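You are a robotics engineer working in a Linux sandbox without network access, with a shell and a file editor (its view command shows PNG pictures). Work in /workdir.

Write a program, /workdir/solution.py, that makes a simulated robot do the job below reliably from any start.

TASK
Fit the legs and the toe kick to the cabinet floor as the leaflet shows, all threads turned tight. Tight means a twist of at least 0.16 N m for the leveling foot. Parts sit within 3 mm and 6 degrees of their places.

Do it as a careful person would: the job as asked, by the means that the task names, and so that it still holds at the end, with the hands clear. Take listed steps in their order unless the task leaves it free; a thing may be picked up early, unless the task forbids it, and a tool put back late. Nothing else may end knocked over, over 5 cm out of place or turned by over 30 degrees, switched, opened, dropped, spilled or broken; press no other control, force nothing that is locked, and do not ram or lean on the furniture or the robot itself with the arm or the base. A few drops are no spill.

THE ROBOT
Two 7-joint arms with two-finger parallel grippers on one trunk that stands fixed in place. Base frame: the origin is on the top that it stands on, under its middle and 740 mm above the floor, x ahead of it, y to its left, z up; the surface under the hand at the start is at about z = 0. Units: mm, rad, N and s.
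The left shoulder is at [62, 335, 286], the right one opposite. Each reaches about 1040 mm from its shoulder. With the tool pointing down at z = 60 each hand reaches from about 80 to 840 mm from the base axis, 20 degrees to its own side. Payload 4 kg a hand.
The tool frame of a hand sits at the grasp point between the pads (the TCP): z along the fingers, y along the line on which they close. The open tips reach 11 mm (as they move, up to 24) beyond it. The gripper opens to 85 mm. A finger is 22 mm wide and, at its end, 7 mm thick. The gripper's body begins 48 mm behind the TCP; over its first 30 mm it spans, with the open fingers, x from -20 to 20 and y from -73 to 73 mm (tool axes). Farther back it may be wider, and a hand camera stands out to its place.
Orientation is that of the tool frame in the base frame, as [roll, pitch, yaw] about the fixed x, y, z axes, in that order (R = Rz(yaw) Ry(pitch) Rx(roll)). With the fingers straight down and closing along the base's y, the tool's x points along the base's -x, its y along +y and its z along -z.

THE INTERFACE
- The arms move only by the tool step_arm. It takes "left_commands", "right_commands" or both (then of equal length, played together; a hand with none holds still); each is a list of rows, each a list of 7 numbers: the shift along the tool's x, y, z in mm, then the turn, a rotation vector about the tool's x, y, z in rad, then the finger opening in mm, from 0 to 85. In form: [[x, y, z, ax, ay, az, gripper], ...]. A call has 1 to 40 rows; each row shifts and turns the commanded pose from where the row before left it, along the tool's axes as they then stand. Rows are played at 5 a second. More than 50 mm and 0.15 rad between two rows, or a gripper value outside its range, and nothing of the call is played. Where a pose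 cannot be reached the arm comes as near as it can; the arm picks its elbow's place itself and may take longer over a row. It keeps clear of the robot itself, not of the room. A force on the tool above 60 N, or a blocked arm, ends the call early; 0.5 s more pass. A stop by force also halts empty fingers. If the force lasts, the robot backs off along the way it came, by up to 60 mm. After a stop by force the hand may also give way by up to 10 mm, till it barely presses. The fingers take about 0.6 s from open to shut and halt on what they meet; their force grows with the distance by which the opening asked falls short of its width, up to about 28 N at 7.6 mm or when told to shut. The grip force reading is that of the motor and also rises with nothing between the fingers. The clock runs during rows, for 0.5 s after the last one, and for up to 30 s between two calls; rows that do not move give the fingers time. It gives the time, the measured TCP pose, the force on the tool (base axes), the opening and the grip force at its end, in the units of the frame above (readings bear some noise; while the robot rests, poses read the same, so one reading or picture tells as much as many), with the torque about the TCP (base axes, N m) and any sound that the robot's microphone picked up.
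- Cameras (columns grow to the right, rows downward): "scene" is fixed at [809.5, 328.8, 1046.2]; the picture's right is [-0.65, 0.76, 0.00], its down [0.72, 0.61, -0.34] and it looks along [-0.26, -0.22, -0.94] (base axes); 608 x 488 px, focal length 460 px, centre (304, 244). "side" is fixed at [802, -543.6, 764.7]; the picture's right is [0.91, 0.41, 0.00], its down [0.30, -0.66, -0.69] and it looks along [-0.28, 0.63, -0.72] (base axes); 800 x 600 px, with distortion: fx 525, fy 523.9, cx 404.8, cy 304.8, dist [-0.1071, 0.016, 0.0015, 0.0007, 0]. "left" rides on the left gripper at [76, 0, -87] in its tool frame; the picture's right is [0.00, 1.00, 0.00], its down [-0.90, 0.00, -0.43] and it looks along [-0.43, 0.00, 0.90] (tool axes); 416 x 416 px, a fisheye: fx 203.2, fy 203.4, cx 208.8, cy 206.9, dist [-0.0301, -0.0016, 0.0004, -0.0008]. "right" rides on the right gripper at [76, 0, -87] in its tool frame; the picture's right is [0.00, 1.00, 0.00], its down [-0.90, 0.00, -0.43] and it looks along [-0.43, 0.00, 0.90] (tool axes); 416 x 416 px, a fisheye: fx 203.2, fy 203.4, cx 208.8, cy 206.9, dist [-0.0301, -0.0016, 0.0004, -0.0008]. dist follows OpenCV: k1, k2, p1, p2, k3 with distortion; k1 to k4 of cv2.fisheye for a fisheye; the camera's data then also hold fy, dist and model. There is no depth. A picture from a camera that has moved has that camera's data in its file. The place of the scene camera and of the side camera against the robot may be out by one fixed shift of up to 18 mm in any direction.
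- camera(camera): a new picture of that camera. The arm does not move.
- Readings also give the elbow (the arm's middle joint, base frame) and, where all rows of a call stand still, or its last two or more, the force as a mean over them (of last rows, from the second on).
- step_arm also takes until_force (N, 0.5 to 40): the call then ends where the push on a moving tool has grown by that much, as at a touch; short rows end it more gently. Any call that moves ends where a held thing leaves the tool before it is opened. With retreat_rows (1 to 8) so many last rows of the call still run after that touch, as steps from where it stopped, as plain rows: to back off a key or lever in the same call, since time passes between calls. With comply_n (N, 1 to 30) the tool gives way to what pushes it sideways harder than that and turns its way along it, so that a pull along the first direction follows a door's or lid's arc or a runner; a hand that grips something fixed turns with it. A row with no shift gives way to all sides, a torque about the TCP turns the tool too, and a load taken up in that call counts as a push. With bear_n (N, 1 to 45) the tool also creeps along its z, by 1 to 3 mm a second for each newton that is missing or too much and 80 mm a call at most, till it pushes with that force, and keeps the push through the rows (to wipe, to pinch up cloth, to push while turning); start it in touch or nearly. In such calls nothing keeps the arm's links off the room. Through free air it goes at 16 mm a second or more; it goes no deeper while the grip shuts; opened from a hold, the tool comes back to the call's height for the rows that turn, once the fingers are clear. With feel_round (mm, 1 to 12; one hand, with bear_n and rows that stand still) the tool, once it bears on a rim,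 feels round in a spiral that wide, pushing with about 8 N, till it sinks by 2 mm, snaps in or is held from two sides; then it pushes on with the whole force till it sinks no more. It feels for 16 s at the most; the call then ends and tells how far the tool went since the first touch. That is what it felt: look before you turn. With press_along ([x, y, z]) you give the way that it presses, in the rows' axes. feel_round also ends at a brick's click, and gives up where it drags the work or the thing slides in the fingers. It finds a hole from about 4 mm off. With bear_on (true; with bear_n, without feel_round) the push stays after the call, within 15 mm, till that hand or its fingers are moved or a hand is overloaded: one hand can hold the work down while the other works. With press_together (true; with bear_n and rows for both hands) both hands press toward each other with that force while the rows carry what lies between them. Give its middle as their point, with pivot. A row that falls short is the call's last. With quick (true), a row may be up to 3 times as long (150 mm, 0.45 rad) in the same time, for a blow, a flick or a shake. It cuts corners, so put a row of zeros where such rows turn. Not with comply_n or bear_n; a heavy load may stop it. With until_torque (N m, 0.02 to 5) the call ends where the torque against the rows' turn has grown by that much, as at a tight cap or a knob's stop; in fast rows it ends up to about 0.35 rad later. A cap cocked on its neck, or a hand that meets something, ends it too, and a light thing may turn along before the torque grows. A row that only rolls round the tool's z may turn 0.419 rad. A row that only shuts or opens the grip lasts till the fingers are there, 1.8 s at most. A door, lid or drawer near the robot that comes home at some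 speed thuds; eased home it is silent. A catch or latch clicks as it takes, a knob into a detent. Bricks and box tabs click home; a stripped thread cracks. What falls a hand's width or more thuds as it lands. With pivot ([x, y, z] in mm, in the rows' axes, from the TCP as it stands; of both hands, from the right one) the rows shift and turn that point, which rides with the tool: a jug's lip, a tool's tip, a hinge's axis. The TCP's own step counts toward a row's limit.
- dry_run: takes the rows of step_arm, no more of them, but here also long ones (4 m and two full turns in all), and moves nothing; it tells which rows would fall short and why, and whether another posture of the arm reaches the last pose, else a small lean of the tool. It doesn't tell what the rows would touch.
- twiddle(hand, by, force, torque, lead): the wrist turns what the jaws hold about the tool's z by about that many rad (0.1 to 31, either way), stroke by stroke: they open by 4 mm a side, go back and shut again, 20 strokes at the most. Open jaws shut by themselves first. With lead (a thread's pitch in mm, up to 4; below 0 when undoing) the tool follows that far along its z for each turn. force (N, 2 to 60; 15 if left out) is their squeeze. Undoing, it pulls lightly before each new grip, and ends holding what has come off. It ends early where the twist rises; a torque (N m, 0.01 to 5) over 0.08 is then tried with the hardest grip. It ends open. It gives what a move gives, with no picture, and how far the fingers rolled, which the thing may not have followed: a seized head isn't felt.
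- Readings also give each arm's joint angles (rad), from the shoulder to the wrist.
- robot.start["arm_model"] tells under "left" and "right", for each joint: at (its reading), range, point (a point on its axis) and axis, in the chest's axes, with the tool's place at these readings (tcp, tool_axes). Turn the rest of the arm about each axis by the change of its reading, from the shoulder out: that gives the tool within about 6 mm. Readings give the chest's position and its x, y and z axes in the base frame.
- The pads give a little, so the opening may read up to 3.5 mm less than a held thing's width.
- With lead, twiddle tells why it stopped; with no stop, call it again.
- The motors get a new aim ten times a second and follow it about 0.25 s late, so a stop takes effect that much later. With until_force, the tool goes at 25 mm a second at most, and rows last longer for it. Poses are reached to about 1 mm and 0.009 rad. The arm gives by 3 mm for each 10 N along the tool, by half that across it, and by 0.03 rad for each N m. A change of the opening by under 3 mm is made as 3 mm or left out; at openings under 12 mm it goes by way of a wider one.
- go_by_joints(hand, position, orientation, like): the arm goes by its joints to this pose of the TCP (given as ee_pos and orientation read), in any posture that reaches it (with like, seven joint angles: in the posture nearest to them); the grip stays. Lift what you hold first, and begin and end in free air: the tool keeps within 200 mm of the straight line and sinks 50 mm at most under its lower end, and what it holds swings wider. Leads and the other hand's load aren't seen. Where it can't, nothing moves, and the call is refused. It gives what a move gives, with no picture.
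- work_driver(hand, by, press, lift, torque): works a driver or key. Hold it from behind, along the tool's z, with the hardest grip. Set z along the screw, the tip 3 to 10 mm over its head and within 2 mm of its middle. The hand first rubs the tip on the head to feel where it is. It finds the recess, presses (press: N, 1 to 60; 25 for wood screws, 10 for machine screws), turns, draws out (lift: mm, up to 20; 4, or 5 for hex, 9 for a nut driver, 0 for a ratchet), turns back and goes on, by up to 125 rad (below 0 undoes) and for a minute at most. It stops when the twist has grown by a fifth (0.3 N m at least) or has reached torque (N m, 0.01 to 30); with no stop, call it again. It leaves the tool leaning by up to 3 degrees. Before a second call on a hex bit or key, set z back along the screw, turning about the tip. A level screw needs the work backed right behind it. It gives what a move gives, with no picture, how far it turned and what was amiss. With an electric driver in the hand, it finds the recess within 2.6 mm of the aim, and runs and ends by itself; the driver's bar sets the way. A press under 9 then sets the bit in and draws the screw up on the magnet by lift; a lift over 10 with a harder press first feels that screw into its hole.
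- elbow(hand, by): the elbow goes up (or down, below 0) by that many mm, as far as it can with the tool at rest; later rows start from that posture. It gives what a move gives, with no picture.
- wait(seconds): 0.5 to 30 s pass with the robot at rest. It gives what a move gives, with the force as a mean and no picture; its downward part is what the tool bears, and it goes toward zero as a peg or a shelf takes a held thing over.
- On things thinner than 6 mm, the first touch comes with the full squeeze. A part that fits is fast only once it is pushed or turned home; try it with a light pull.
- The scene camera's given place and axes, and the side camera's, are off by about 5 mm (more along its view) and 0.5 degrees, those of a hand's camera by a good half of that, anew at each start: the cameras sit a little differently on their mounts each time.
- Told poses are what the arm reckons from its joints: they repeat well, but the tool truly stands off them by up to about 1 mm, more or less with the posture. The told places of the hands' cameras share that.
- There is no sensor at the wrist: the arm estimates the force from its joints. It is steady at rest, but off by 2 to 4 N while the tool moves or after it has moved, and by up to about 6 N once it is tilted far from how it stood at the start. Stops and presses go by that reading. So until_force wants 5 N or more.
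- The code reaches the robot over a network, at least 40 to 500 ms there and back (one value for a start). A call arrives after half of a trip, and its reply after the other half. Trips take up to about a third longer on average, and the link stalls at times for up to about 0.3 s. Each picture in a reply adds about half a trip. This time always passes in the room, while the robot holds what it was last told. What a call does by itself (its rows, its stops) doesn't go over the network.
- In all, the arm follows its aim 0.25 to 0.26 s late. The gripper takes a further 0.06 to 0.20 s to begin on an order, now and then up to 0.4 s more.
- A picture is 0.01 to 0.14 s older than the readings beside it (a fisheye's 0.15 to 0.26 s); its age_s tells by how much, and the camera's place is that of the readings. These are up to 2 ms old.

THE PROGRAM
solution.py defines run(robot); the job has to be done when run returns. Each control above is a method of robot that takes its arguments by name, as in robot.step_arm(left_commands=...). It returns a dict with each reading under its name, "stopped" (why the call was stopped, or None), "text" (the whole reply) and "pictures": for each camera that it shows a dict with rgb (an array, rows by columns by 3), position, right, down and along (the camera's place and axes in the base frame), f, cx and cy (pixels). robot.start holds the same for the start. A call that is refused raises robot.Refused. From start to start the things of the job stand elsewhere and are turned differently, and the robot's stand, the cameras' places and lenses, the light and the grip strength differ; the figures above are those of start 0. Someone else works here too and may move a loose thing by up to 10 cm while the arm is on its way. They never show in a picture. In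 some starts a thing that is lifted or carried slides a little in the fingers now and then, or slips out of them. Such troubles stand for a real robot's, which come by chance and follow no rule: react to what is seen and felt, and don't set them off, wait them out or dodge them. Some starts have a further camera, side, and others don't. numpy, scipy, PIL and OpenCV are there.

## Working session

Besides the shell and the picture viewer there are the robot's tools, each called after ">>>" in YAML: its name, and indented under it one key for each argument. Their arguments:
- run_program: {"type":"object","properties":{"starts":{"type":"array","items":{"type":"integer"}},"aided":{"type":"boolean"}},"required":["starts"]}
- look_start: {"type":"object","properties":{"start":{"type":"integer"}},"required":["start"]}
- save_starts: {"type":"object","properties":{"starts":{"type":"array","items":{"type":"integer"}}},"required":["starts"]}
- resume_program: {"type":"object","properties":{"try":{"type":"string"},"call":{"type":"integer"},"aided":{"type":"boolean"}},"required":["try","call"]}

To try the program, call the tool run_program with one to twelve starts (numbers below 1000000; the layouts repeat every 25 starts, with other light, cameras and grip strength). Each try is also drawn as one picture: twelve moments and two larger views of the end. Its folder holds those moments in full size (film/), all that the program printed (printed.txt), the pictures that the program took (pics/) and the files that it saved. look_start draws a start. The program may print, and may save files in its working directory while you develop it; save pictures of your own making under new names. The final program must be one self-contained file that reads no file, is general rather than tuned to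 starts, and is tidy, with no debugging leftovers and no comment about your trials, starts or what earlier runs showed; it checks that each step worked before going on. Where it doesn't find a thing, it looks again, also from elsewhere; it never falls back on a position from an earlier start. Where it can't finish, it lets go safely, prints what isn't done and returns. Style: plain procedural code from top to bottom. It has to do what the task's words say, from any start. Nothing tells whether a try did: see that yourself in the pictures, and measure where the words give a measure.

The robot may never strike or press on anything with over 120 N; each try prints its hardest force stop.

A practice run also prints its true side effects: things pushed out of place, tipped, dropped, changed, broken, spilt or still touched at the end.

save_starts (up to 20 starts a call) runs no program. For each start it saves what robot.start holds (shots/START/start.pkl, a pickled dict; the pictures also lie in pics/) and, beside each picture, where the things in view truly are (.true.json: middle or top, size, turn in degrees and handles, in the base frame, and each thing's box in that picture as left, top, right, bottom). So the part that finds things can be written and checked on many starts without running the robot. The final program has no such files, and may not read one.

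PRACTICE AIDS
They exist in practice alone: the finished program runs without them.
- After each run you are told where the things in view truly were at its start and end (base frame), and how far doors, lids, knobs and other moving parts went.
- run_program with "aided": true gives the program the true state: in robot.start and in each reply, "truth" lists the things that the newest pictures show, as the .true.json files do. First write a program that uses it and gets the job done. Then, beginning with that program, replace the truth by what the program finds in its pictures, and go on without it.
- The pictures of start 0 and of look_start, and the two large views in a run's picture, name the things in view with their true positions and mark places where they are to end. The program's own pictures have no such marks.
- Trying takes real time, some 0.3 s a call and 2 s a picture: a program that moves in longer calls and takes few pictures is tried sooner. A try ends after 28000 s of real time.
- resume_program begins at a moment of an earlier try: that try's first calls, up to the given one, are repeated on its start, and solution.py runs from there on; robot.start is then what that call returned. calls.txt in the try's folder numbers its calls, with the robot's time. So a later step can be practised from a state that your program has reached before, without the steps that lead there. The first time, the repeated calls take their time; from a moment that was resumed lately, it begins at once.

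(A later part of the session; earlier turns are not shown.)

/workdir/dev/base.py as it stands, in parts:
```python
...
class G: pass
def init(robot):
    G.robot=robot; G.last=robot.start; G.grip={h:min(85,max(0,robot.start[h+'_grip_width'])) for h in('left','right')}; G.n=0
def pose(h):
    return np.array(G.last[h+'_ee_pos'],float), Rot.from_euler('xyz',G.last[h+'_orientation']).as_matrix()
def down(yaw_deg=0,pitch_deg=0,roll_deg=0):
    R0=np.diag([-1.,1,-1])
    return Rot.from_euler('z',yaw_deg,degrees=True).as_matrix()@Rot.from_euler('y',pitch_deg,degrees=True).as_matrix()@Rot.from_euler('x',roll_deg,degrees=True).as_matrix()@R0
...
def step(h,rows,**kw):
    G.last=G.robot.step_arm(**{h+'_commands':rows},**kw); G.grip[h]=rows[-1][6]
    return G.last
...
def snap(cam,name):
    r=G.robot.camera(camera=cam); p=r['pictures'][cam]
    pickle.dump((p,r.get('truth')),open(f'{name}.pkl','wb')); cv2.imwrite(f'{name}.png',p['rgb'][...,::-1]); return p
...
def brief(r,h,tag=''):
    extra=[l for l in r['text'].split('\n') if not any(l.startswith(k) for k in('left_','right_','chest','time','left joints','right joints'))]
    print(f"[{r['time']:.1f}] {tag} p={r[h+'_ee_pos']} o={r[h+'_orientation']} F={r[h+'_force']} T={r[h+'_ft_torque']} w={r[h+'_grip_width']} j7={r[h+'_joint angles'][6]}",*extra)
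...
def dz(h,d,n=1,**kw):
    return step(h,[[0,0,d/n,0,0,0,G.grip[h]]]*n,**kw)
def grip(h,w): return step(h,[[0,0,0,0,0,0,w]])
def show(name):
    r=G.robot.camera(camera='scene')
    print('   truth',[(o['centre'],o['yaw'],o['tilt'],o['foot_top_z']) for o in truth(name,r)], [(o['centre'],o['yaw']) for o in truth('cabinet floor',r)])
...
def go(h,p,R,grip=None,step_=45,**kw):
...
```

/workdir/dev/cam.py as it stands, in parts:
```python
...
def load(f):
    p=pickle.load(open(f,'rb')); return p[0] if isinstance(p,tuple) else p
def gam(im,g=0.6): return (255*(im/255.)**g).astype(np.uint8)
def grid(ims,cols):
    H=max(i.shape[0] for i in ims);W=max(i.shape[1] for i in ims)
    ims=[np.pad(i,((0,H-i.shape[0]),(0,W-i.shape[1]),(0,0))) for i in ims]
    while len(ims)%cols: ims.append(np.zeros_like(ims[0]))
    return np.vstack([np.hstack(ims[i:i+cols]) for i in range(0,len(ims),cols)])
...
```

>>> run_program:
  starts: [9,13]
  aided: true

```text
start 9: the program ran to its end; ended at 337 s after 105 calls; force stops 0; side effects: none; picture: runs/009_start9/film.png
truly, at the start (base frame, mm): cabinet floor middle [510.0, 30.0, 23.0], turned 90.0 degrees; leg tube middle [482.0, -151.0, 45.0], turned -174.0 degrees; leg tube middle [555.0, -225.0, 49.0], turned 90.0 degrees; leg tube middle [465.0, -315.0, 49.0], turned 90.0 degrees; leg tube middle [650.0, -195.0, 45.0], turned 61.0 degrees; toe kick ring middle [597.0, 440.0, 44.0], turned 90.0 degrees; toe kick ring middle [512.0, 440.0, 44.0], turned 90.0 degrees; toe kick board middle [385.0, 345.0, 77.0], turned 90.0 degrees; leveling foot middle [600.0, 270.0, 27.0], turned 90.0 degrees; leveling foot middle [565.0, 555.0, 21.0], turned 158.0 degrees; leveling foot middle [515.0, 270.0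, 27.0], turned 90.0 degrees; leveling foot middle [515.0, 355.0, 27.0], turned 90.0 degrees; foot rack middle [500.0, 355.0, 26.0], turned 90.0 degrees; cabinet leg leaflet middle [206.0, -7.0, 133.0], turned 84.0 degrees; leg stand middle [510.0, -270.0, 10.0], turned 90.0 degrees
truly, at the end (base frame, mm): cabinet floor middle [510.0, 30.0, 23.0], turned 90.0 degrees; leg tube middle [582.0, 135.0, 63.0], turned 179.0 degrees; leg tube middle [438.0, 135.0, 63.0], turned 90.0 degrees; leg tube middle [582.0, -75.0, 63.0], turned 90.0 degrees; leg tube middle [438.0, -75.0, 63.0], turned 90.0 degrees; toe kick ring middle [590.0, -75.0, 50.0], turned 91.0 degrees; toe kick ring middle [590.0, 136.0, 54.0], turned 97.0 degrees; toe kick board middle [385.0, 345.0, 77.0], turned 90.0 degrees; leveling foot middle [582.0, 135.0, 101.0], turned 90.0 degrees; leveling foot middle [565.0, 555.0, 21.0], turned 158.0 degrees; leveling foot middle [515.0, 270.0, 27.0], turned 90.0 degrees; leveling foot middle [515.0, 355.0, 27.0], turned 90.0 degrees; foot rack middle [500.0, 355.0, 26.0], turned 90.0 degrees; leg stand middle [510.0, -270.0, 10.0], turned 90.0 degrees; cabinet leg leaflet middle [206.0, -7.0, 133.0], turned 84.0 degrees
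eft tool went since the first touch: [-2.6, 1.1, 0.2]
[198.6] down p=[580.1, 134.3, 133.8] o=[-3.136, -0.016, -0.004] F=[-2.3, -1.1, 1.7] T=[0.27, -0.15, -0.11] w=41.1 j7=-0.147 stopped in row 4 (left hand): the force on the tool changed by as much as was asked; the commanded pose now lies on the row's line, as far along as the tool got
[200.6] push p=[582.9, 134.3, 132.9] o=[-3.131, -0.026, 0.0] F=[-5.2, 1.3, 19.6] T=[0.34, -0.21, -0.14] w=41.1 j7=-0.155
[202.2] unload p=[580.2, 134.5, 133.5] o=[-3.136, -0.014, -0.002] F=[-1.6, -0.6, 1.3] T=[0.15, -0.09, -0.13] w=41.1 j7=-0.15
[203.4] pull p=[579.9, 134.6, 137.1] o=[-3.136, -0.014, -0.002] F=[-1.7, -0.3, -0.5] T=[0.14, -0.05, -0.19] w=41.1 j7=-0.152
[205.1] push p=[580.1, 134.6, 127.4] o=[-3.136, -0.014, -0.004] F=[-2.6, -0.9, 2.7] T=[0.28, -0.27, 0.01] w=41.1 j7=-0.148
   truth [([590.0, -75.0, 50.0], 91.0, 0, [40.0, 60.0]), ([589.0, 135.0, 54.0], 96.0, 4, [42.0, 67.0])] [([510.0, 30.0, 23.0], 90.0)]
[214.6] grip p=[599.6, 270.0, 58.2] o=[-3.14, 0.002, -0.003] F=[-2.0, -0.3, 2.1] T=[0.13, -0.2, -0.3] w=48.5 j7=0.141
[216.7] lift p=[599.4, 270.5, 190.4] o=[3.136, -0.004, -0.003] F=[-1.1, 0.3, 0.3] T=[0.1, -0.08, -0.26] w=48.5 j7=0.084
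[222.8] down p=[583.0, 135.2, 160.3] o=[-3.136, 0.005, 0.009] F=[-0.4, -0.4, 4.2] T=[0.13, 0.02, -0.12] w=48.5 j7=-0.173 stopped in row 7 (left hand): the force on the tool changed by as much as was asked; the commanded pose now lies on the row's line, as far along as the tool got
[240.9] feel p=[580.4, 134.1, 143.9] o=[-3.136, -0.014, 0.014] F=[1.7, 1.9, 8.9] T=[0.44, -0.1, -0.12] w=48.5 j7=-0.188 the left tool went since the first touch: [-2.2, -0.8, -0.2]
[291.8] twiddle p=[581.9, 135.0, 141.3] o=[3.131, 0.002, -2.562] F=[-1.4, -0.9, 0.7] T=[0.0, -0.07, -0.05] w=71.0 j7=1.908 fingers rolled: 12.008 strokes: 5
   truth [([582.0, 134.0, 106.0], 125.0, 1, [84.0, 127.0]), ([565.0, 555.0, 21.0], 158.0, 0, [0.0, 42.0]), ([515.0, 270.0, 27.0], 90.0, 0, [6.0, 48.0]), ([515.0, 355.0, 27.0], 90.0, 0, [6.0, 48.0])] [([510.0, 30.0, 23.0], 90.0)]
[333.8] twiddle p=[581.9, 134.7, 137.3] o=[3.129, 0.019, -2.171] F=[-1.4, -0.1, 0.9] T=[0.09, -0.12, -0.22] w=71.8 j7=1.539 fingers rolled: 6.667 strokes: 4 stopped: the twist at the wrist rose to the torque asked for
   truth [([582.0, 135.0, 101.0], 90.0, 0, [80.0, 122.0]), ([565.0, 555.0, 21.0], 158.0, 0, [0.0, 42.0]), ([515.0, 270.0, 27.0], 90.0, 0, [6.0, 48.0]), ([515.0, 355.0, 27.0], 90.0, 0, [6.0, 48.0])] [([510.0, 30.0, 23.0], 90.0)]

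start 13: the program ran to its end; ended at 299 s after 103 calls; force stops 0; side effects: none; picture: runs/009_start13/film.png
truly, at the start (base frame, mm): cabinet floor middle [510.0, -20.0, 23.0], turned 90.0 degrees; leg tube middle [483.0, -515.0, 45.0], turned -103.0 degrees; leg tube middle [596.0, -208.0, 45.0], turned -4.0 degrees; leg tube middle [465.0, -365.0, 49.0], turned 90.0 degrees; leg tube middle [650.0, -312.0, 45.0], turned 138.0 degrees; toe kick ring middle [598.0, 390.0, 44.0], turned 90.0 degrees; toe kick ring middle [513.0, 390.0, 44.0], turned 90.0 degrees; toe kick board middle [385.0, 295.0, 77.0], turned 90.0 degrees; leveling foot middle [600.0, 220.0, 27.0], turned 90.0 degrees; leveling foot middle [684.0, 500.0, 21.0], turned -115.0 degrees; leveling foot middle [541.0, 478.0, 21.0], turned -54.0 degrees; leveling foot middle [515.0, 305.0, 27.0], turned 90.0 degrees; foot rack middle [500.0, 305.0, 26.0], turned 90.0 degrees; cabinet leg leaflet middle [216.0, 16.0, 133.0], turned 93.0 degrees; leg stand middle [510.0, -320.0, 10.0], turned 90.0 degrees
truly, at the end (base frame, mm): cabinet floor middle [510.0, -21.0, 23.0], turned 90.0 degrees; leg tube middle [582.0, 84.0, 63.0], turned -92.0 degrees; leg tube middle [438.0, 84.0, 63.0], turned 0.0 degrees; leg tube middle [583.0, -125.0, 63.0], turned 90.0 degrees; leg tube middle [438.0, -126.0, 63.0], turned -180.0 degrees; toe kick ring middle [591.0, -126.0, 50.0], turned 90.0 degrees; toe kick ring middle [589.0, 85.0, 50.0], turned 89.0 degrees; toe kick board middle [385.0, 295.0, 77.0], turned 90.0 degrees; leveling foot middle [582.0, 84.0, 101.0], turned 88.0 degrees; leveling foot middle [684.0, 500.0, 21.0], turned -115.0 degrees; leveling foot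 middle [541.0, 478.0, 21.0], turned -54.0 degrees; leveling foot middle [515.0, 305.0, 27.0], turned 90.0 degrees; leg stand middle [510.0, -320.0, 10.0], turned 90.0 degrees; foot rack middle [500.0, 305.0, 26.0], turned 90.0 degrees; cabinet leg leaflet middle [216.0, 16.0, 133.0], turned 93.0 degrees
ool changed by as much as was asked; the commanded pose now lies on the row's line, as far along as the tool got
[179.8] feel p=[582.3, 84.1, 98.8] o=[-3.131, -0.009, 0.0] F=[-0.8, 0.1, -1.3] T=[-0.05, -0.03, 0.1] w=40.8 j7=-0.627 the left tool went since the first touch: [-0.3, -0.9, -34.8] stopped in row 10 (left hand): it sank and bears again, or is held from two sides; the commanded pose is now the measured one
[184.5] down p=[583.1, 84.1, 66.1] o=[-3.135, -0.009, -0.002] F=[-2.0, 1.0, 5.1] T=[-0.18, 0.13, -0.16] w=40.8 j7=-0.63
[186.3] push p=[583.6, 84.0, 65.8] o=[-3.135, -0.014, 0.002] F=[-6.4, 3.8, 21.0] T=[0.13, 0.27, -0.16] w=40.8 j7=-0.634
[187.8] unload p=[583.1, 84.1, 65.8] o=[-3.135, -0.012, 0.0] F=[-0.5, 0.5, 1.3] T=[-0.14, -0.08, -0.11] w=40.8 j7=-0.634
[188.8] pull p=[582.5, 84.5, 66.8] o=[-3.133, -0.012, 0.0] F=[0.3, 0.3, -3.4] T=[0.02, 0.06, -0.13] w=40.8 j7=-0.632
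[190.5] push p=[583.5, 84.2, 65.7] o=[-3.133, -0.014, 0.0] F=[-2.8, 1.6, 9.7] T=[0.08, 0.16, -0.16] w=40.8 j7=-0.632
   truth [([591.0, -126.0, 50.0], 90.0, 0, [40.0, 60.0]), ([590.0, 84.0, 50.0], 89.0, 0, [40.0, 60.0])] [([510.0, -21.0, 23.0], 90.0)]
[198.0] grip p=[601.5, 219.5, 58.6] o=[-3.138, 0.0, 0.007] F=[0.4, 0.7, -0.6] T=[-0.06, 0.17, 0.05] w=48.4 j7=-0.398
[199.8] lift p=[599.5, 220.4, 190.1] o=[3.14, 0.0, -0.003] F=[0.0, -0.5, -2.0] T=[0.04, -0.04, 0.04] w=48.4 j7=-0.337
[206.2] down p=[582.8, 85.1, 144.9] o=[3.14, -0.002, -0.001] F=[0.1, 1.1, -0.2] T=[-0.18, 0.0, -0.11] w=48.4 j7=-0.585 stopped in row 15 (left hand): the force on the tool changed by as much as was asked; the commanded pose now lies on the row's line, as far along as the tool got
[255.5] twiddle p=[582.7, 85.0, 138.9] o=[-3.126, 0.009, -2.571] F=[0.5, -1.2, -2.0] T=[0.19, 0.23, -0.07] w=71.2 j7=1.789 fingers rolled: 12.008 strokes: 5
   truth [([582.0, 85.0, 106.0], 123.0, 0, [85.0, 127.0]), ([684.0, 500.0, 21.0], -115.0, 0, [0.0, 42.0]), ([541.0, 478.0, 21.0], -54.0, 0, [0.0, 42.0]), ([515.0, 305.0, 27.0], 90.0, 0, [6.0, 48.0])] [([510.0, -21.0, 23.0], 90.0)]
[297.0] twiddle p=[581.3, 84.7, 135.5] o=[-3.122, -0.005, -2.178] F=[0.1, 0.7, 0.2] T=[-0.02, 0.11, -0.01] w=71.6 j7=1.466 fingers rolled: 6.405 strokes: 4 stopped: the twist at the wrist rose to the torque asked for
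   truth [([582.0, 84.0, 101.0], 88.0, 0, [80.0, 122.0]), ([684.0, 500.0, 21.0], -115.0, 0, [0.0, 42.0]), ([541.0, 478.0, 21.0], -54.0, 0, [0.0, 42.0]), ([515.0, 305.0, 27.0], 90.0, 0, [6.0, 48.0])] [([510.0, -21.0, 23.0], 90.0)]
```

```bash
cd /workdir/runs/; ls -la --time-style=full-iso 009*/printed.txt 010*/printed.txt 009*/solution.py 010*/solution.py
```

```text
-rw-r--r-- 1 agent agent 8191 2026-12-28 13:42:06.459973707 +0000 009_start13/printed.txt
-rw-r--r-- 1 agent agent 7919 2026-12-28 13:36:31.522652567 +0000 009_start13/solution.py
-rw-r--r-- 1 agent agent 8600 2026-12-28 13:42:46.635971903 +0000 009_start9/printed.txt
-rw-r--r-- 1 agent agent 7919 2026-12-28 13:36:32.376848788 +0000 009_start9/solution.pyls: cannot access '010*/printed.txt': No such file or directory
ls: cannot access '010*/solution.py': No such file or directory
```

```bash
cd /workdir/runs/; F='s/; the commanded pose.*//; s/the force on the tool changed by as much as was asked/FORCE/; s/stopped in row//; s/ o=\[[^]]*\]//; s/ T=\[[^]]*\]//; s/ j7=[-0-9.]*//; s/the .* tool went since the first touch/went/; s/it sank and bears again, or is held from two sides/SANK/; s/([a-z]* hand)//'; grep -v -E "grip p|lift p" 009_start9/printed.txt | sed -e "$F" | cut -c1-170 | head -40; echo; grep -v -E "grip p|lift p" 009_start13/printed.txt | sed -e "$F" | cut -c1-170 | sed -n 1,34p; cd /workdir; python3 - <<'E'
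import pickle,numpy as np
np.set_printoptions(precision=2,suppress=True,linewidth=200)
L,m=pickle.load(open('runs/009_start9/log.pkl','rb'))
for h,q0,p0,R0,p,R,q,qa,pa,oa,el,n,t in L[::3]:
    print(h[0],p.round(),'err',np.array(pa)-p,'q',np.array(qa),'dq',np.array(qa)-q,el)
E
```

```text
[23.4] down p=[582.2, 135.1, 97.9] F=[1.5, -4.0, 3.7] w=31.8
[25.4] push p=[582.2, 135.3, 97.9] F=[0.0, -5.3, 10.1] w=31.8
[27.0] unload p=[582.3, 135.0, 98.0] F=[2.3, -3.1, 0.1] w=31.8
[28.5] pull p=[582.0, 135.0, 106.7] F=[1.7, -3.0, -1.9] w=31.8
[30.9] push p=[582.1, 135.0, 97.9] F=[-1.3, -3.9, 7.8] w=31.8
[50.6] down p=[438.1, 134.7, 98.3] F=[0.9, -1.5, 4.3] w=31.8
[52.6] push p=[438.1, 135.4, 98.0] F=[-3.0, -6.1, 19.6] w=31.8
[54.1] unload p=[438.3, 134.8, 98.6] F=[2.1, -0.7, -0.2] w=31.8
[55.9] pull p=[438.2, 134.6, 106.9] F=[1.8, -2.5, -1.4] w=31.8
[58.2] push p=[438.3, 134.8, 98.2] F=[-0.2, -4.4, 10.8] w=31.8
[78.6] down p=[582.0, -75.8, 99.4] F=[-0.3, -2.0, 4.8] w=31.8
[80.5] push p=[583.5, -75.1, 95.0] F=[-6.6, -3.8, 29.3] w=31.8
[82.1] unload p=[582.7, -75.3, 95.0] F=[3.3, 0.8, 1.1] w=31.8
[83.7] pull p=[582.3, -75.6, 101.0] F=[3.5, 0.4, -4.2] w=31.8
[86.1] push p=[583.1, -75.3, 95.1] F=[1.3, -1.7, 13.2] w=31.8
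[102.1] down p=[438.2, -74.5, 118.9] F=[2.0, -0.2, 1.8] w=31.8  8 : FORCE
[105.9] feel p=[437.8, -74.4, 98.0] F=[1.1, 0.2, 0.7] w=31.8 went: [-0.7, 0.1, -20.9]  10 : SANK
[107.9] push p=[439.2, -74.5, 94.4] F=[-6.9, -7.9, 38.9] w=31.8
[109.5] unload p=[438.7, -74.3, 94.5] F=[4.5, -0.9, -0.1] w=31.8
[111.1] pull p=[438.6, -74.6, 101.9] F=[2.0, -1.2, -1.8] w=31.8
[113.5] push p=[438.7, -74.7, 94.3] F=[-0.2, -2.4, 15.0] w=31.8
   truth [([582.0, 135.0, 63.0], 180.0, 0, [18.0, 108.0]), ([438.0, 135.0, 63.0], 90.0, 0, [18.0, 108.0]), ([582.0, -75.0, 63.0], 90.0, 0, [18.0, 108.0]), ([438.0, -75.0,
[137.8] down p=[582.0, -74.3, 133.5] F=[-1.7, 0.7, 2.9] w=40.7  8 : FORCE
[149.0] feel p=[580.5, -75.5, 98.4] F=[-3.4, -0.2, 2.9] w=40.7 went: [-1.6, -0.9, -34.9]  10 : SANK
[154.0] down p=[582.0, -75.4, 65.4] F=[-3.4, 0.7, 9.6] w=40.7
[156.0] push p=[582.1, -75.4, 65.2] F=[-7.7, 3.9, 19.0] w=40.7
[157.6] unload p=[581.4, -75.5, 65.5] F=[-0.8, -2.6, 0.1] w=40.7
[158.8] pull p=[581.8, -75.1, 70.0] F=[-1.0, -1.3, -1.6] w=40.7
[160.6] push p=[582.1, -75.6, 65.3] F=[-2.7, 0.8, 7.9] w=40.7
[179.8] down p=[581.8, 133.1, 134.2] F=[-1.6, -0.7, 2.5] w=40.7  7 : FORCE
[197.1] feel p=[579.0, 134.7, 134.4] F=[-0.3, -1.5, 8.5] w=40.7 went: [-2.6, 1.1, 0.2]
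[198.6] down p=[580.1, 134.3, 133.8] F=[-2.3, -1.1, 1.7] w=41.1  4 : FORCE
[200.6] push p=[582.9, 134.3, 132.9] F=[-5.2, 1.3, 19.6] w=41.1
[202.2] unload p=[580.2, 134.5, 133.5] F=[-1.6, -0.6, 1.3] w=41.1
[203.4] pull p=[579.9, 134.6, 137.1] F=[-1.7, -0.3, -0.5] w=41.1
[205.1] push p=[580.1, 134.6, 127.4] F=[-2.6, -0.9, 2.7] w=41.1
   truth [([590.0, -75.0, 50.0], 91.0, 0, [40.0, 60.0]), ([589.0, 135.0, 54.0], 96.0, 4, [42.0, 67.0])] [([510.0, 30.0, 23.0], 90.0)]
[222.8] down p=[583.0, 135.2, 160.3] F=[-0.4, -0.4, 4.2] w=48.5  7 : FORCE
[240.9] feel p=[580.4, 134.1, 143.9] F=[1.7, 1.9, 8.9] w=48.5 went: [-2.2, -0.8, -0.2]
[291.8] twiddle p=[581.9, 135.0, 141.3] F=[-1.4, -0.9, 0.7] w=71.0 fingers rolled: 12.008 strokes: 5

[25.9] down p=[581.4, 85.3, 97.0] F=[1.0, 0.8, 1.1] w=32.0  16 : FORCE
[27.7] push p=[581.6, 85.3, 97.0] F=[-2.1, -1.4, 9.4] w=32.0
[29.1] unload p=[581.5, 85.5, 97.0] F=[1.1, -0.7, 1.6] w=32.0
[30.6] pull p=[581.2, 85.5, 105.0] F=[0.8, 1.3, -0.9] w=32.0
[32.9] push p=[581.4, 85.5, 97.1] F=[-0.4, -1.5, 9.8] w=32.0
[51.2] down p=[438.1, 84.7, 98.2] F=[0.8, -0.1, 4.4] w=32.0
[53.0] push p=[438.0, 85.4, 98.1] F=[-1.8, -3.9, 19.9] w=32.0
[54.5] unload p=[437.7, 84.5, 98.5] F=[3.6, 0.7, 0.4] w=32.0
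[56.0] pull p=[437.9, 85.0, 107.5] F=[1.4, 2.4, 0.2] w=32.0
[58.2] push p=[437.9, 84.6, 98.0] F=[-2.2, 0.0, 8.4] w=32.0
[75.4] down p=[582.5, -122.9, 120.0] F=[0.0, 0.5, 0.6] w=32.0  7 : FORCE
[81.0] feel p=[582.6, -125.7, 97.7] F=[-0.2, 0.4, 1.2] w=32.0 went: [-0.4, -2.8, -22.1]  10 : SANK
[82.8] push p=[583.4, -125.4, 94.9] F=[-8.1, -3.5, 28.3] w=32.0
[84.3] unload p=[582.7, -125.5, 95.0] F=[1.1, 1.7, 0.8] w=32.0
[85.7] pull p=[582.8, -125.2, 103.8] F=[-0.7, 2.9, -0.7] w=32.0
[88.0] push p=[583.0, -125.3, 95.0] F=[-4.1, 0.7, 12.2] w=32.0
[105.2] down p=[438.3, -124.5, 97.8] F=[0.2, 0.6, 0.0] w=32.0  16 : FORCE
[107.0] push p=[439.7, -124.6, 93.9] F=[-7.8, -5.6, 40.1] w=32.0
[108.5] unload p=[439.3, -124.5, 93.9] F=[1.9, 0.4, 0.1] w=32.0
[109.9] pull p=[439.1, -124.4, 101.7] F=[1.9, -1.2, -1.3] w=32.0
[112.2] push p=[438.9, -124.8, 93.9] F=[0.4, -2.5, 15.0] w=32.0
   truth [([582.0, 85.0, 63.0], -90.0, 0, [18.0, 108.0]), ([438.0, 84.0, 63.0], 0.0, 0, [18.0, 108.0]), ([582.0, -126.0, 63.0], 90.0, 0, [18.0, 108.0]), ([438.0, -126.0, 
[133.2] down p=[582.6, -125.1, 122.8] F=[2.1, -0.1, -1.4] w=40.8
[137.9] down p=[582.9, -125.7, 65.8] F=[2.6, 0.3, 4.1] w=40.8
[139.8] push p=[583.3, -126.1, 65.6] F=[-4.8, 7.0, 21.5] w=40.8
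[141.3] unload p=[583.4, -126.1, 65.5] F=[3.6, -0.7, 0.8] w=40.8
[142.3] pull p=[582.5, -124.9, 66.0] F=[2.9, -0.4, -2.8] w=40.8
[144.0] push p=[583.5, -125.5, 65.7] F=[1.2, 2.0, 9.5] w=40.8
[162.7] down p=[582.7, 85.7, 133.9] F=[1.5, 0.7, 0.6] w=40.8  8 : FORCE
[179.8] feel p=[582.3, 84.1, 98.8] F=[-0.8, 0.1, -1.3] w=40.8 went: [-0.3, -0.9, -34.8]  10 : SANK
[184.5] down p=[583.1, 84.1, 66.1] F=[-2.0, 1.0, 5.1] w=40.8
[186.3] push p=[583.6, 84.0, 65.8] F=[-6.4, 3.8, 21.0] w=40.8
[187.8] unload p=[583.1, 84.1, 65.8] F=[-0.5, 0.5, 1.3] w=40.8
[188.8] pull p=[582.5, 84.5, 66.8] F=[0.3, 0.3, -3.4] w=40.8
l [450. 500. 300.] err [-0.2 -0.2  0.3] q [-0.01  0.31  0.56  1.55 -0.17  1.33  0.59] dq [-0. -0. -0. -0.  0. -0.  0.] [191.0, 338.0, 686.0]
r [ 482. -151.  190.] err [ 0.5 -0.5  0.4] q [ 0.74  0.49  0.51  1.66 -0.27  1.06 -0.04] dq [-0.02 -0.   -0.02 -0.01  0.01  0.   -0.  ] [214.1, -198.8, 655.0]
r [582. 135. 190.] err [-0.4  0.7 -5.4] q [ 0.78  1.17  0.43  0.27 -0.39  1.72 -0.67] dq [ 0.01 -0.01 -0.01  0.04  0.02 -0.03  0.  ] [340.0, -61.1, 448.0]
r [ 555. -225.  190.] err [-1.1  0.2 -0.3] q [ 0.5   0.59  0.48  1.49 -0.28  1.14  0.03] dq [ 0.01  0.    0.01 -0.   -0.    0.    0.  ] [270.0, -221.0, 633.9]
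r [438. 135. 190.] err [ 0.  -0.4 -7.4] q [ 1.08  0.8   0.43  1.09 -0.31  1.3  -0.69] dq [-0.    0.   -0.01  0.02  0.01 -0.03 -0.  ] [207.9, -64.2, 576.0]
r [ 465. -315.  190.] err [-0.5 -0.2 -0.6] q [ 0.43  0.38  0.53  1.84 -0.23  0.98  0.2 ] dq [-0.01 -0.   -0.02  0.    0.01 -0.   -0.01] [209.0, -268.9, 675.0]
r [582. -75. 190.] err [-1.2 -1.1 -6.9] q [ 0.67  0.76  0.44  1.19 -0.31  1.26 -0.24] dq [-0.01 -0.   -0.01  0.02  0.01 -0.03 -0.  ] [292.1, -154.9, 590.0]
r [ 650. -195.  190.] err [-0.2  0.7  0.6] q [ 0.47  0.83  0.56  1.04 -0.41  1.37 -0.49] dq [ 0.01  0.    0.02 -0.   -0.01  0.01  0.  ] [343.1, -193.9, 565.7]
r [438. -75. 190.] err [-0.6  0.3 -8.1] q [ 0.88  0.49  0.43  1.68 -0.23  1.03 -0.38] dq [-0.01  0.01 -0.02  0.01  0.   -0.02 -0.  ] [191.9, -180.0, 656.0]
l [590. 440.  60.] err [ 0.6 -1.6 -0.7] q [ 0.03  0.83  0.41  1.49 -0.39  0.9   0.5 ] dq [ 0.01  0.    0.01 -0.   -0.01  0.    0.01] [373.0, 326.0, 567.1]
l [582. -75. 142.] err [0.1 0.5 0.9] q [ 0.79  1.01  0.41  0.79 -0.35  1.4  -0.51] dq [-0.    0.   -0.01 -0.01  0.01  0.01 -0.01] [315.0, 80.0, 507.9]
l [504. 440.  60.] err [-0.4  0.4  0.1] q [-0.01  0.69  0.36  1.8  -0.35  0.71  0.56] dq [-0.01 -0.   -0.01 -0.    0.02  0.   -0.01] [329.1, 338.0, 608.8]
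l [582. 135. 142.] err [-1.3 -1.7 -0.6] q [ 0.58  0.75  0.41  1.34 -0.31  1.11 -0.14] dq [ 0.02  0.01  0.03 -0.   -0.02  0.01  0.01] [304.9, 178.1, 591.9]
l [600. 270.  58.] err [-0.4  0.2  0. ] q [ 0.3   0.83  0.34  1.48 -0.32  0.89  0.14] dq [ 0.01  0.    0.02 -0.   -0.01  0.01  0.01] [360.0, 242.1, 568.0]
l [582. 135. 168.] err [ 0.4 -0.1  0.2] q [ 0.56  0.72  0.37  1.3  -0.26  1.18 -0.17] dq [ 0.    0.01  0.   -0.01  0.    0.01 -0.01] [300.0, 188.0, 601.1]
```

```bash
cd /workdir; sed -n 84,103p runs/009_start13/calls.txt | tr '\n' ';'; cat > dev/e7.py <<'E'
def run(robot):
    print(robot.start.keys())
    robot.start['arm_model']=pickle.load(open('/workdir/runs/009_start13/log.pkl','rb'))[1]
    init(robot); h='left'; G.grip[h]=70
    go(h,[582,85,190],down(180))
    p0=pose(h)[0]; cum=0
    for d in [0,0.3,0.3,0.3,0.3,0.3,-0.3,-0.3,-0.3,-0.3,-0.3,1,1,-1,-1,3,-3]:
        cum+=d
        r=step(h,[[d,0,0,0,0,0,70]]); print(d,round(cum,1),pose(h)[0]-p0,r[h+'_orientation'],r['time'])
    G.last=robot.wait(seconds=2); print('wait',pose(h)[0]-p0)
    for k in range(3):
        step(h,[[30,0,-20,0,0,0,70]]); print('out',pose(h)[0]-p0); step(h,[[-30,0,20,0,0,0,70]]); print('back',pose(h)[0]-p0)
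        step(h,[[0,0,0,0,0,0,70]]*3); print('still',pose(h)[0]-p0)
    # second foot, own screwing
    s=np.array([438,84.5,0]); c=[515,305]
    go(h,[*c,190],down(180)); go(h,[*c,58],down(180)); grip(h,0); go(h,[*c,190],down(180))
    go(h,s+[0,0,190],down(-80)); go(h,s+[0,0,168],down(-80))
    r=dz(h,34,17,until_force=6); brief(r,h,'down')
    if r[h+'_ee_pos'][2]>157: brief(dz(h,0,10,bear_n=10,feel_round=3),h,'feel')
    print(r['text'])
    for k in range(4):
        n=11
        r=step(h,[[0,0,0,0,0,0.41,0]]*n,bear_n=4,until_torque=0.15); brief(r,h,'turn'); show('leveling foot')
        if r['stopped']: break
        grip(h,62)
        r=step(h,[[0,0,0,0,0,-0.41,62]]*n); brief(r,h,'back')
        brief(grip(h,0),h,'grip')
    grip(h,62); step(h,[[0,0,0,0,0,-0.41,62]]*3); brief(grip(h,0),h,'grip')
    for k in range(14):
        brief(step(h,[[0,0,0,0,0,0.02,0]]),h,'tw')
    show('leveling foot')
    grip(h,62)
    go(h,s+[0,0,200],pose(h)[1])
    # board
    c=np.array([385,295,0]); fc=np.array([510,-20.5,0])
    go(h,[c[0]+5,c[1],200],down(90),50)
    go(h,[c[0]+5,c[1],115],down(90))
    brief(grip(h,0),h,'grip')
    brief(go(h,[c[0]+5,c[1],230],down(90),step_=20),h,'lift')
    b=fc+[118,0,0]
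    go(h,b+[0,0,230],down(90))
    go(h,b+[0,0,135],down(90)); snap(h,'boardpre')
    go('right',b+[0,-280,150],down(-90)); snap('right','boardpreR')
    go('right',b+[-10,-220,60],down(-90,0,0)); snap('right','boardpreR1')
    go('right',b+[-10,-240,60],down(-90,-25,0)); snap('right','boardpreR2')
    r=dz(h,45,20,until_force=8); brief(r,h,'down'); snap(h,'boarddown');snap('right','boarddownR')
    show('toe kick board')
E
cat dev/base.py dev/e7.py > solution.py
```

```text
84 187.8 s step_arm;85 188.8 s step_arm;86 190.5 s step_arm;87 191.9 s step_arm;88 193.2 s step_arm;89 193.4 s camera;90 194.9 s step_arm;91 196.2 s step_arm;92 198.0 s step_arm;93 199.8 s step_arm;94 201.3 s step_arm;95 202.3 s step_arm;96 202.5 s camera;97 206.2 s step_arm;98 255.5 s twiddle;99 255.6 s camera;100 297.0 s twiddle;101 297.1 s camera;102 298.1 s step_arm;103 299.1 s step_arm;
```

>>> resume_program:
  try: "009_start13"
  call: 103
  aided: true

```text
start 13: the program ran to its end; ended at 409 s after 80 calls; force stops 0; side effects: lg kick is still touched; picture: runs/010_start13/film.png
truly, at the start (base frame, mm): cabinet floor middle [510.0, -20.0, 23.0], turned 90.0 degrees; leg tube middle [483.0, -515.0, 45.0], turned -103.0 degrees; leg tube middle [596.0, -208.0, 45.0], turned -4.0 degrees; leg tube middle [465.0, -365.0, 49.0], turned 90.0 degrees; leg tube middle [650.0, -312.0, 45.0], turned 138.0 degrees; toe kick ring middle [598.0, 390.0, 44.0], turned 90.0 degrees; toe kick ring middle [513.0, 390.0, 44.0], turned 90.0 degrees; toe kick board middle [385.0, 295.0, 77.0], turned 90.0 degrees; leveling foot middle [600.0, 220.0, 27.0], turned 90.0 degrees; leveling foot middle [684.0, 500.0, 21.0], turned -115.0 degrees; leveling foot middle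 [541.0, 478.0, 21.0], turned -54.0 degrees; leveling foot middle [515.0, 305.0, 27.0], turned 90.0 degrees; foot rack middle [500.0, 305.0, 26.0], turned 90.0 degrees; cabinet leg leaflet middle [216.0, 16.0, 133.0], turned 93.0 degrees; leg stand middle [510.0, -320.0, 10.0], turned 90.0 degrees
truly, at the end (base frame, mm): cabinet floor middle [510.0, -21.0, 23.0], turned 90.0 degrees; leg tube middle [581.0, 84.0, 63.0], turned -91.0 degrees; leg tube middle [438.0, 84.0, 63.0], turned -1.0 degrees; leg tube middle [582.0, -125.0, 63.0], turned 90.0 degrees; leg tube middle [438.0, -126.0, 63.0], turned -180.0 degrees; toe kick ring middle [590.0, -125.0, 50.0], turned 90.0 degrees; toe kick ring middle [589.0, 85.0, 50.0], turned 89.0 degrees; toe kick board middle [622.0, -16.0, 95.0], turned 90.0 degrees; leveling foot middle [581.0, 84.0, 101.0], turned 88.0 degrees; leveling foot middle [684.0, 500.0, 21.0], turned -115.0 degrees; leveling foot middle [541.0, 478.0, 21.0], turned -54.0 degrees; leveling foot middle [438.0, 84.0, 110.0], turned -128.0 degrees; leg stand middle [510.0, -320.0, 10.0], turned 90.0 degrees; foot rack middle [500.0, 305.0, 26.0], turned 90.0 degrees; cabinet leg leaflet middle [216.0, 16.0, 133.0], turned 93.0 degrees
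.798
[372.1] tw p=[436.2, 82.7, 138.2] o=[3.135, -0.004, 2.16] F=[-0.5, -0.2, -1.7] T=[0.05, 0.02, 0.04] w=47.6 j7=-1.78
[372.9] tw p=[436.1, 82.8, 138.2] o=[3.135, -0.003, 2.145] F=[-0.8, 0.1, -1.5] T=[-0.03, -0.02, -0.06] w=47.6 j7=-1.766
[373.8] tw p=[436.2, 82.8, 138.2] o=[3.135, -0.005, 2.119] F=[-0.5, 1.0, -1.4] T=[-0.17, 0.05, 0.03] w=47.6 j7=-1.744
[374.6] tw p=[436.2, 82.8, 138.2] o=[3.135, -0.005, 2.103] F=[-1.1, 0.7, -1.0] T=[-0.06, -0.1, 0.04] w=47.6 j7=-1.728
[375.5] tw p=[436.2, 82.8, 138.2] o=[3.134, -0.005, 2.081] F=[-0.6, 0.1, -1.7] T=[-0.03, -0.09, 0.09] w=47.6 j7=-1.709
[376.3] tw p=[436.3, 82.9, 138.1] o=[3.135, -0.005, 2.063] F=[-0.2, -0.4, -1.5] T=[-0.03, -0.07, -0.01] w=47.6 j7=-1.693
[377.2] tw p=[436.3, 82.9, 138.1] o=[3.136, -0.005, 2.04] F=[-0.3, -0.5, -1.5] T=[0.07, -0.21, 0.03] w=47.6 j7=-1.674
[378.0] tw p=[436.3, 83.0, 138.1] o=[3.136, -0.006, 2.025] F=[-0.7, -0.4, -1.1] T=[0.03, -0.25, 0.1] w=47.6 j7=-1.658
[378.9] tw p=[436.4, 83.0, 138.1] o=[3.136, -0.007, 2.002] F=[-1.0, -0.8, -1.6] T=[0.06, -0.17, 0.1] w=47.6 j7=-1.637
[379.7] tw p=[436.2, 82.4, 138.1] o=[3.135, -0.01, 1.979] F=[-1.2, 0.6, -0.8] T=[0.08, -0.14, 0.07] w=47.6 j7=-1.623
[380.6] tw p=[436.2, 82.7, 138.1] o=[3.135, -0.007, 1.959] F=[-1.1, 1.1, -0.7] T=[0.3, 0.06, 0.04] w=47.6 j7=-1.6
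[381.4] tw p=[436.3, 82.6, 138.1] o=[3.135, -0.009, 1.943] F=[-0.8, 0.2, -1.1] T=[0.02, -0.08, -0.01] w=47.6 j7=-1.587
[382.3] tw p=[436.4, 82.4, 138.1] o=[3.136, -0.011, 1.919] F=[-0.9, 1.4, -1.0] T=[0.16, 0.09, -0.11] w=47.6 j7=-1.569
[383.1] tw p=[436.3, 82.8, 138.0] o=[3.136, -0.007, 1.9] F=[-0.2, 0.7, -1.5] T=[-0.06, 0.06, 0.0] w=47.6 j7=-1.548
   truth [([581.0, 84.0, 101.0], 88.0, 0, [80.0, 122.0]), ([684.0, 500.0, 21.0], -115.0, 0, [0.0, 42.0]), ([541.0, 478.0, 21.0], -54.0, 0, [0.0, 42.0]), ([436.0, 83.0, 110.0], -129.0, 1, [88.0, 131.0])] [([510.0, -21.0, 23.0], 90.0)]
[393.4] grip p=[389.6, 294.8, 114.7] o=[-3.14, 0.002, -1.573] F=[-0.1, 0.6, -1.9] T=[-0.09, -0.2, -0.17] w=12.0 j7=1.967
[395.5] lift p=[390.4, 295.8, 230.7] o=[3.142, 0.002, -1.573] F=[0.0, -0.1, -3.0] T=[-0.13, 0.19, -0.05] w=12.0 j7=1.688
[408.7] down p=[627.7, -19.8, 133.6] o=[3.135, -0.005, -1.571] F=[1.0, 1.4, -3.5] T=[-0.09, 0.2, 0.01] w=12.0 j7=1.262 stopped in row 5 (left hand): the force on the tool changed by as much as was asked; the commanded pose now lies on the row's line, as far along as the tool got
   truth [([622.0, -16.0, 95.0], 90.0, 11, [25.0, 165.0])] [([510.0, -21.0, 23.0], 90.0)]
```

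```bash
cd /workdir/runs/; ls; F='s/; the commanded pose.*//; s/the force on the tool changed by as much as was asked/FORCE/; s/stopped in row//;  s/the .* tool went since the first touch/went/; s/it sank and bears again, or is held from two sides/SANK/; s/([a-z]* hand)//'; cat 010*/printed.txt | grep -v -E "^(left_|right_|chest)" | sed -e "$F" | cut -c1-220
```

```text
003_start3
004_start0
005_start0
006_start0
007_start2
008_start7
009_start13
009_start9
010_start13
dict_keys(['stopped', 'text', 'time', 'left_ee_pos', 'left_orientation', 'left_force', 'left_ft_torque', 'left_grip_width', 'left_finger_force', 'left_joint angles', 'left_elbow', 'right_ee_pos', 'right_orientation', 'ri
0 0 [-0.2 -0.1 -0.1] [-3.141, -0.002, 0.004] 303.9
0.3 0.3 [-0.2 -0.1 -0.1] [-3.141, -0.002, 0.002] 304.7
0.3 0.6 [-0.2 -0.1 -0.1] [-3.141, -0.002, 0.004] 305.6
0.3 0.9 [0.8 0.4 0.1] [-3.141, -0.002, 0.004] 306.4
0.3 1.2 [0.7 0.3 0.1] [-3.141, -0.002, 0.004] 307.3
0.3 1.5 [0.7 0.3 0.1] [-3.141, -0.002, 0.002] 308.1
-0.3 1.2 [0.7 0.3 0.1] [-3.141, -0.002, 0.004] 309.0
-0.3 0.9 [0.7 0.3 0.1] [-3.141, -0.002, 0.002] 309.8
-0.3 0.6 [0.7 0.3 0.1] [-3.141, -0.002, 0.004] 310.7
-0.3 0.3 [-0.5 -0.2 -0.2] [-3.141, -0.002, 0.002] 311.5
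-0.3 -0.0 [-0.4 -0.1  0. ] [-3.141, -0.002, 0.004] 312.4
1 1.0 [1.  0.5 0. ] [-3.141, -0.002, 0.004] 313.2
1 2.0 [ 1.7 -0.1 -0.1] [-3.141, -0.002, 0.004] 314.1
-1 1.0 [0.3 0.3 0. ] [-3.141, -0.002, 0.004] 314.9
-1 0.0 [-0.4  0.  -0.1] [-3.141, -0.002, 0.002] 315.8
3 3.0 [ 3.3 -0.1  0.8] [-3.141, -0.002, 0.002] 316.6
-3 0.0 [-0.3 -0.3  0.4] [-3.141, -0.002, 0.002] 317.5
wait [-0.1 -0.2  0.4]
out [29.6  0.  20.3]
back [-0.8  0.1  0.1]
still [-0.5  0.   0.1]
out [29.7  0.6 20.2]
back [-0.7  0.1  0.5]
still [-0.4  0.   0.4]
out [29.  -0.5 20.3]
back [-0.5  0.7  0.4]
still [-0.3  0.6  0.4]
[342.7] down p=[438.3, 84.8, 159.2] o=[-3.136, 0.0, 1.748] F=[1.5, 0.7, -0.6] T=[-0.11, 0.33, 0.06] w=48.4 j7=-2.121  8 : FORCE
[348.3] feel p=[436.4, 82.1, 143.6] o=[3.133, 0.0, 1.746] F=[1.9, 1.2, -1.1] T=[-0.04, 0.2, 0.0] w=48.4 j7=-2.126 went: [-2.1, -2.7, -15.6]  10 : SANK
time: 342.7
left joints allow a turn about the tool's z of: [6.283, -1.745]
 8 : FORCE
[355.6] turn p=[437.1, 82.7, 140.5] o=[3.138, 0.01, -2.758] F=[0.5, 0.1, 2.4] T=[0.27, 0.19, 0.03] w=48.4 j7=1.649
   truth [([581.0, 85.0, 101.0], 88.0, 0, [80.0, 122.0]), ([684.0, 500.0, 21.0], -115.0, 0, [0.0, 42.0]), ([541.0, 478.0, 21.0], -54.0, 0, [0.0, 42.0]), ([436.0, 82.0, 110.0], -68.0, 2, [89.0, 132.0])] [([510.0, -21.0, 2
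[361.9] back p=[437.4, 81.8, 138.9] o=[3.129, -0.001, 1.751] F=[0.2, 0.5, -1.0] T=[-0.08, 0.06, -0.13] w=62.0 j7=-1.454
[363.4] grip p=[436.8, 81.8, 137.9] o=[3.131, -0.001, 1.749] F=[0.1, 0.7, -0.9] T=[-0.06, -0.01, -0.06] w=47.6 j7=-1.45
[365.5] turn p=[436.5, 82.8, 137.2] o=[-3.142, -0.004, 0.951] F=[0.4, -0.4, -0.1] T=[0.14, 0.01, -0.09] w=47.6 j7=-0.766  3 : the torque grew by the amount asked
   truth [([581.0, 85.0, 101.0], 88.0, 0, [80.0, 122.0]), ([684.0, 500.0, 21.0], -115.0, 0, [0.0, 42.0]), ([541.0, 478.0, 21.0], -54.0, 0, [0.0, 42.0]), ([437.0, 84.0, 110.0], -113.0, 0, [89.0, 131.0])] [([510.0, -21.0, 
[371.2] grip p=[436.2, 82.7, 138.2] o=[3.134, -0.003, 2.178] F=[0.2, 0.2, -2.0] T=[-0.05, 0.12, 0.07] w=47.6 j7=-1.798
[372.1] tw p=[436.2, 82.7, 138.2] o=[3.135, -0.004, 2.16] F=[-0.5, -0.2, -1.7] T=[0.05, 0.02, 0.04] w=47.6 j7=-1.78
[372.9] tw p=[436.1, 82.8, 138.2] o=[3.135, -0.003, 2.145] F=[-0.8, 0.1, -1.5] T=[-0.03, -0.02, -0.06] w=47.6 j7=-1.766
[373.8] tw p=[436.2, 82.8, 138.2] o=[3.135, -0.005, 2.119] F=[-0.5, 1.0, -1.4] T=[-0.17, 0.05, 0.03] w=47.6 j7=-1.744
[374.6] tw p=[436.2, 82.8, 138.2] o=[3.135, -0.005, 2.103] F=[-1.1, 0.7, -1.0] T=[-0.06, -0.1, 0.04] w=47.6 j7=-1.728
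[375.5] tw p=[436.2, 82.8, 138.2] o=[3.134, -0.005, 2.081] F=[-0.6, 0.1, -1.7] T=[-0.03, -0.09, 0.09] w=47.6 j7=-1.709
[376.3] tw p=[436.3, 82.9, 138.1] o=[3.135, -0.005, 2.063] F=[-0.2, -0.4, -1.5] T=[-0.03, -0.07, -0.01] w=47.6 j7=-1.693
[377.2] tw p=[436.3, 82.9, 138.1] o=[3.136, -0.005, 2.04] F=[-0.3, -0.5, -1.5] T=[0.07, -0.21, 0.03] w=47.6 j7=-1.674
[378.0] tw p=[436.3, 83.0, 138.1] o=[3.136, -0.006, 2.025] F=[-0.7, -0.4, -1.1] T=[0.03, -0.25, 0.1] w=47.6 j7=-1.658
[378.9] tw p=[436.4, 83.0, 138.1] o=[3.136, -0.007, 2.002] F=[-1.0, -0.8, -1.6] T=[0.06, -0.17, 0.1] w=47.6 j7=-1.637
[379.7] tw p=[436.2, 82.4, 138.1] o=[3.135, -0.01, 1.979] F=[-1.2, 0.6, -0.8] T=[0.08, -0.14, 0.07] w=47.6 j7=-1.623
[380.6] tw p=[436.2, 82.7, 138.1] o=[3.135, -0.007, 1.959] F=[-1.1, 1.1, -0.7] T=[0.3, 0.06, 0.04] w=47.6 j7=-1.6
[381.4] tw p=[436.3, 82.6, 138.1] o=[3.135, -0.009, 1.943] F=[-0.8, 0.2, -1.1] T=[0.02, -0.08, -0.01] w=47.6 j7=-1.587
[382.3] tw p=[436.4, 82.4, 138.1] o=[3.136, -0.011, 1.919] F=[-0.9, 1.4, -1.0] T=[0.16, 0.09, -0.11] w=47.6 j7=-1.569
[383.1] tw p=[436.3, 82.8, 138.0] o=[3.136, -0.007, 1.9] F=[-0.2, 0.7, -1.5] T=[-0.06, 0.06, 0.0] w=47.6 j7=-1.548
   truth [([581.0, 84.0, 101.0], 88.0, 0, [80.0, 122.0]), ([684.0, 500.0, 21.0], -115.0, 0, [0.0, 42.0]), ([541.0, 478.0, 21.0], -54.0, 0, [0.0, 42.0]), ([436.0, 83.0, 110.0], -129.0, 1, [88.0, 131.0])] [([510.0, -21.0, 
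[393.4] grip p=[389.6, 294.8, 114.7] o=[-3.14, 0.002, -1.573] F=[-0.1, 0.6, -1.9] T=[-0.09, -0.2, -0.17] w=12.0 j7=1.967
[395.5] lift p=[390.4, 295.8, 230.7] o=[3.142, 0.002, -1.573] F=[0.0, -0.1, -3.0] T=[-0.13, 0.19, -0.05] w=12.0 j7=1.688
[408.7] down p=[627.7, -19.8, 133.6] o=[3.135, -0.005, -1.571] F=[1.0, 1.4, -3.5] T=[-0.09, 0.2, 0.01] w=12.0 j7=1.262  5 : FORCE
   truth [([622.0, -16.0, 95.0], 90.0, 11, [25.0, 165.0])] [([510.0, -21.0, 23.0], 90.0)]
```

```bash
cd /workdir/runs/010_start13; python3 - <<'E'
import sys; sys.path.insert(0,'/workdir/dev')
from cam import *
for n in 'boardpre boardpreR boardpreR1 boardpreR2 boarddown boarddownR'.split():
    p,t=pickle.load(open(n+'.pkl','rb')); print(n,p['position'],[o for o in t if 'board' in o['name']])
ims=[gam(cv2.resize(cv2.imread(f'{n}.png')[20:340,48:368],None,fx=1.6,fy=1.6,interpolation=cv2.INTER_CUBIC)) for n in 'boardpre boardpreR1 boardpreR2'.split()]
ims+=[gam(cv2.resize(cv2.imread(f'../009_start13/{n}.png')[100:340,88:328],None,fx=2.13,fy=2.13,interpolation=cv2.INTER_CUBIC)) for n in 'pre1 pre4 pre6'.split()]
cv2.imwrite('/workdir/v2.png',grid(ims,3))
E
```

```text
boardpre [626.9 -97.4 221.6] [{'name': 'toe kick board', 'centre': [622.0, -20.0, 96.0], 'size': [300.0, 22.0, 85.0], 'yaw': 90.0, 'tilt': 0, 'foot_top_z': [53.0, 139.0]}]
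boardpreR [ 628.  -224.8  236.5] [{'name': 'toe kick board', 'centre': [622.0, -20.0, 96.0], 'size': [300.0, 22.0, 85.0], 'yaw': 90.0, 'tilt': 0, 'foot_top_z': [53.0, 139.0]}]
boardpreR1 [ 617.8 -163.2  143.8] [{'name': 'toe kick board', 'centre': [622.0, -20.0, 96.0], 'size': [300.0, 22.0, 85.0], 'yaw': 90.0, 'tilt': 0, 'foot_top_z': [53.0, 139.0]}]
boardpreR2 [ 620.4 -157.   116.9] [{'name': 'toe kick board', 'centre': [622.0, -15.0, 97.0], 'size': [300.0, 22.0, 85.0], 'yaw': 90.0, 'tilt': 12, 'foot_top_z': [25.0, 169.0]}]
boarddown [627.7 -96.5 220.6] [{'name': 'toe kick board', 'centre': [622.0, -16.0, 95.0], 'size': [300.0, 22.0, 85.0], 'yaw': 90.0, 'tilt': 11, 'foot_top_z': [25.0, 165.0]}]
boarddownR [ 620.7 -157.1  117.8] [{'name': 'toe kick board', 'centre': [622.0, -16.0, 95.0], 'size': [300.0, 22.0, 85.0], 'yaw': 90.0, 'tilt': 11, 'foot_top_z': [25.0, 165.0]}]
```

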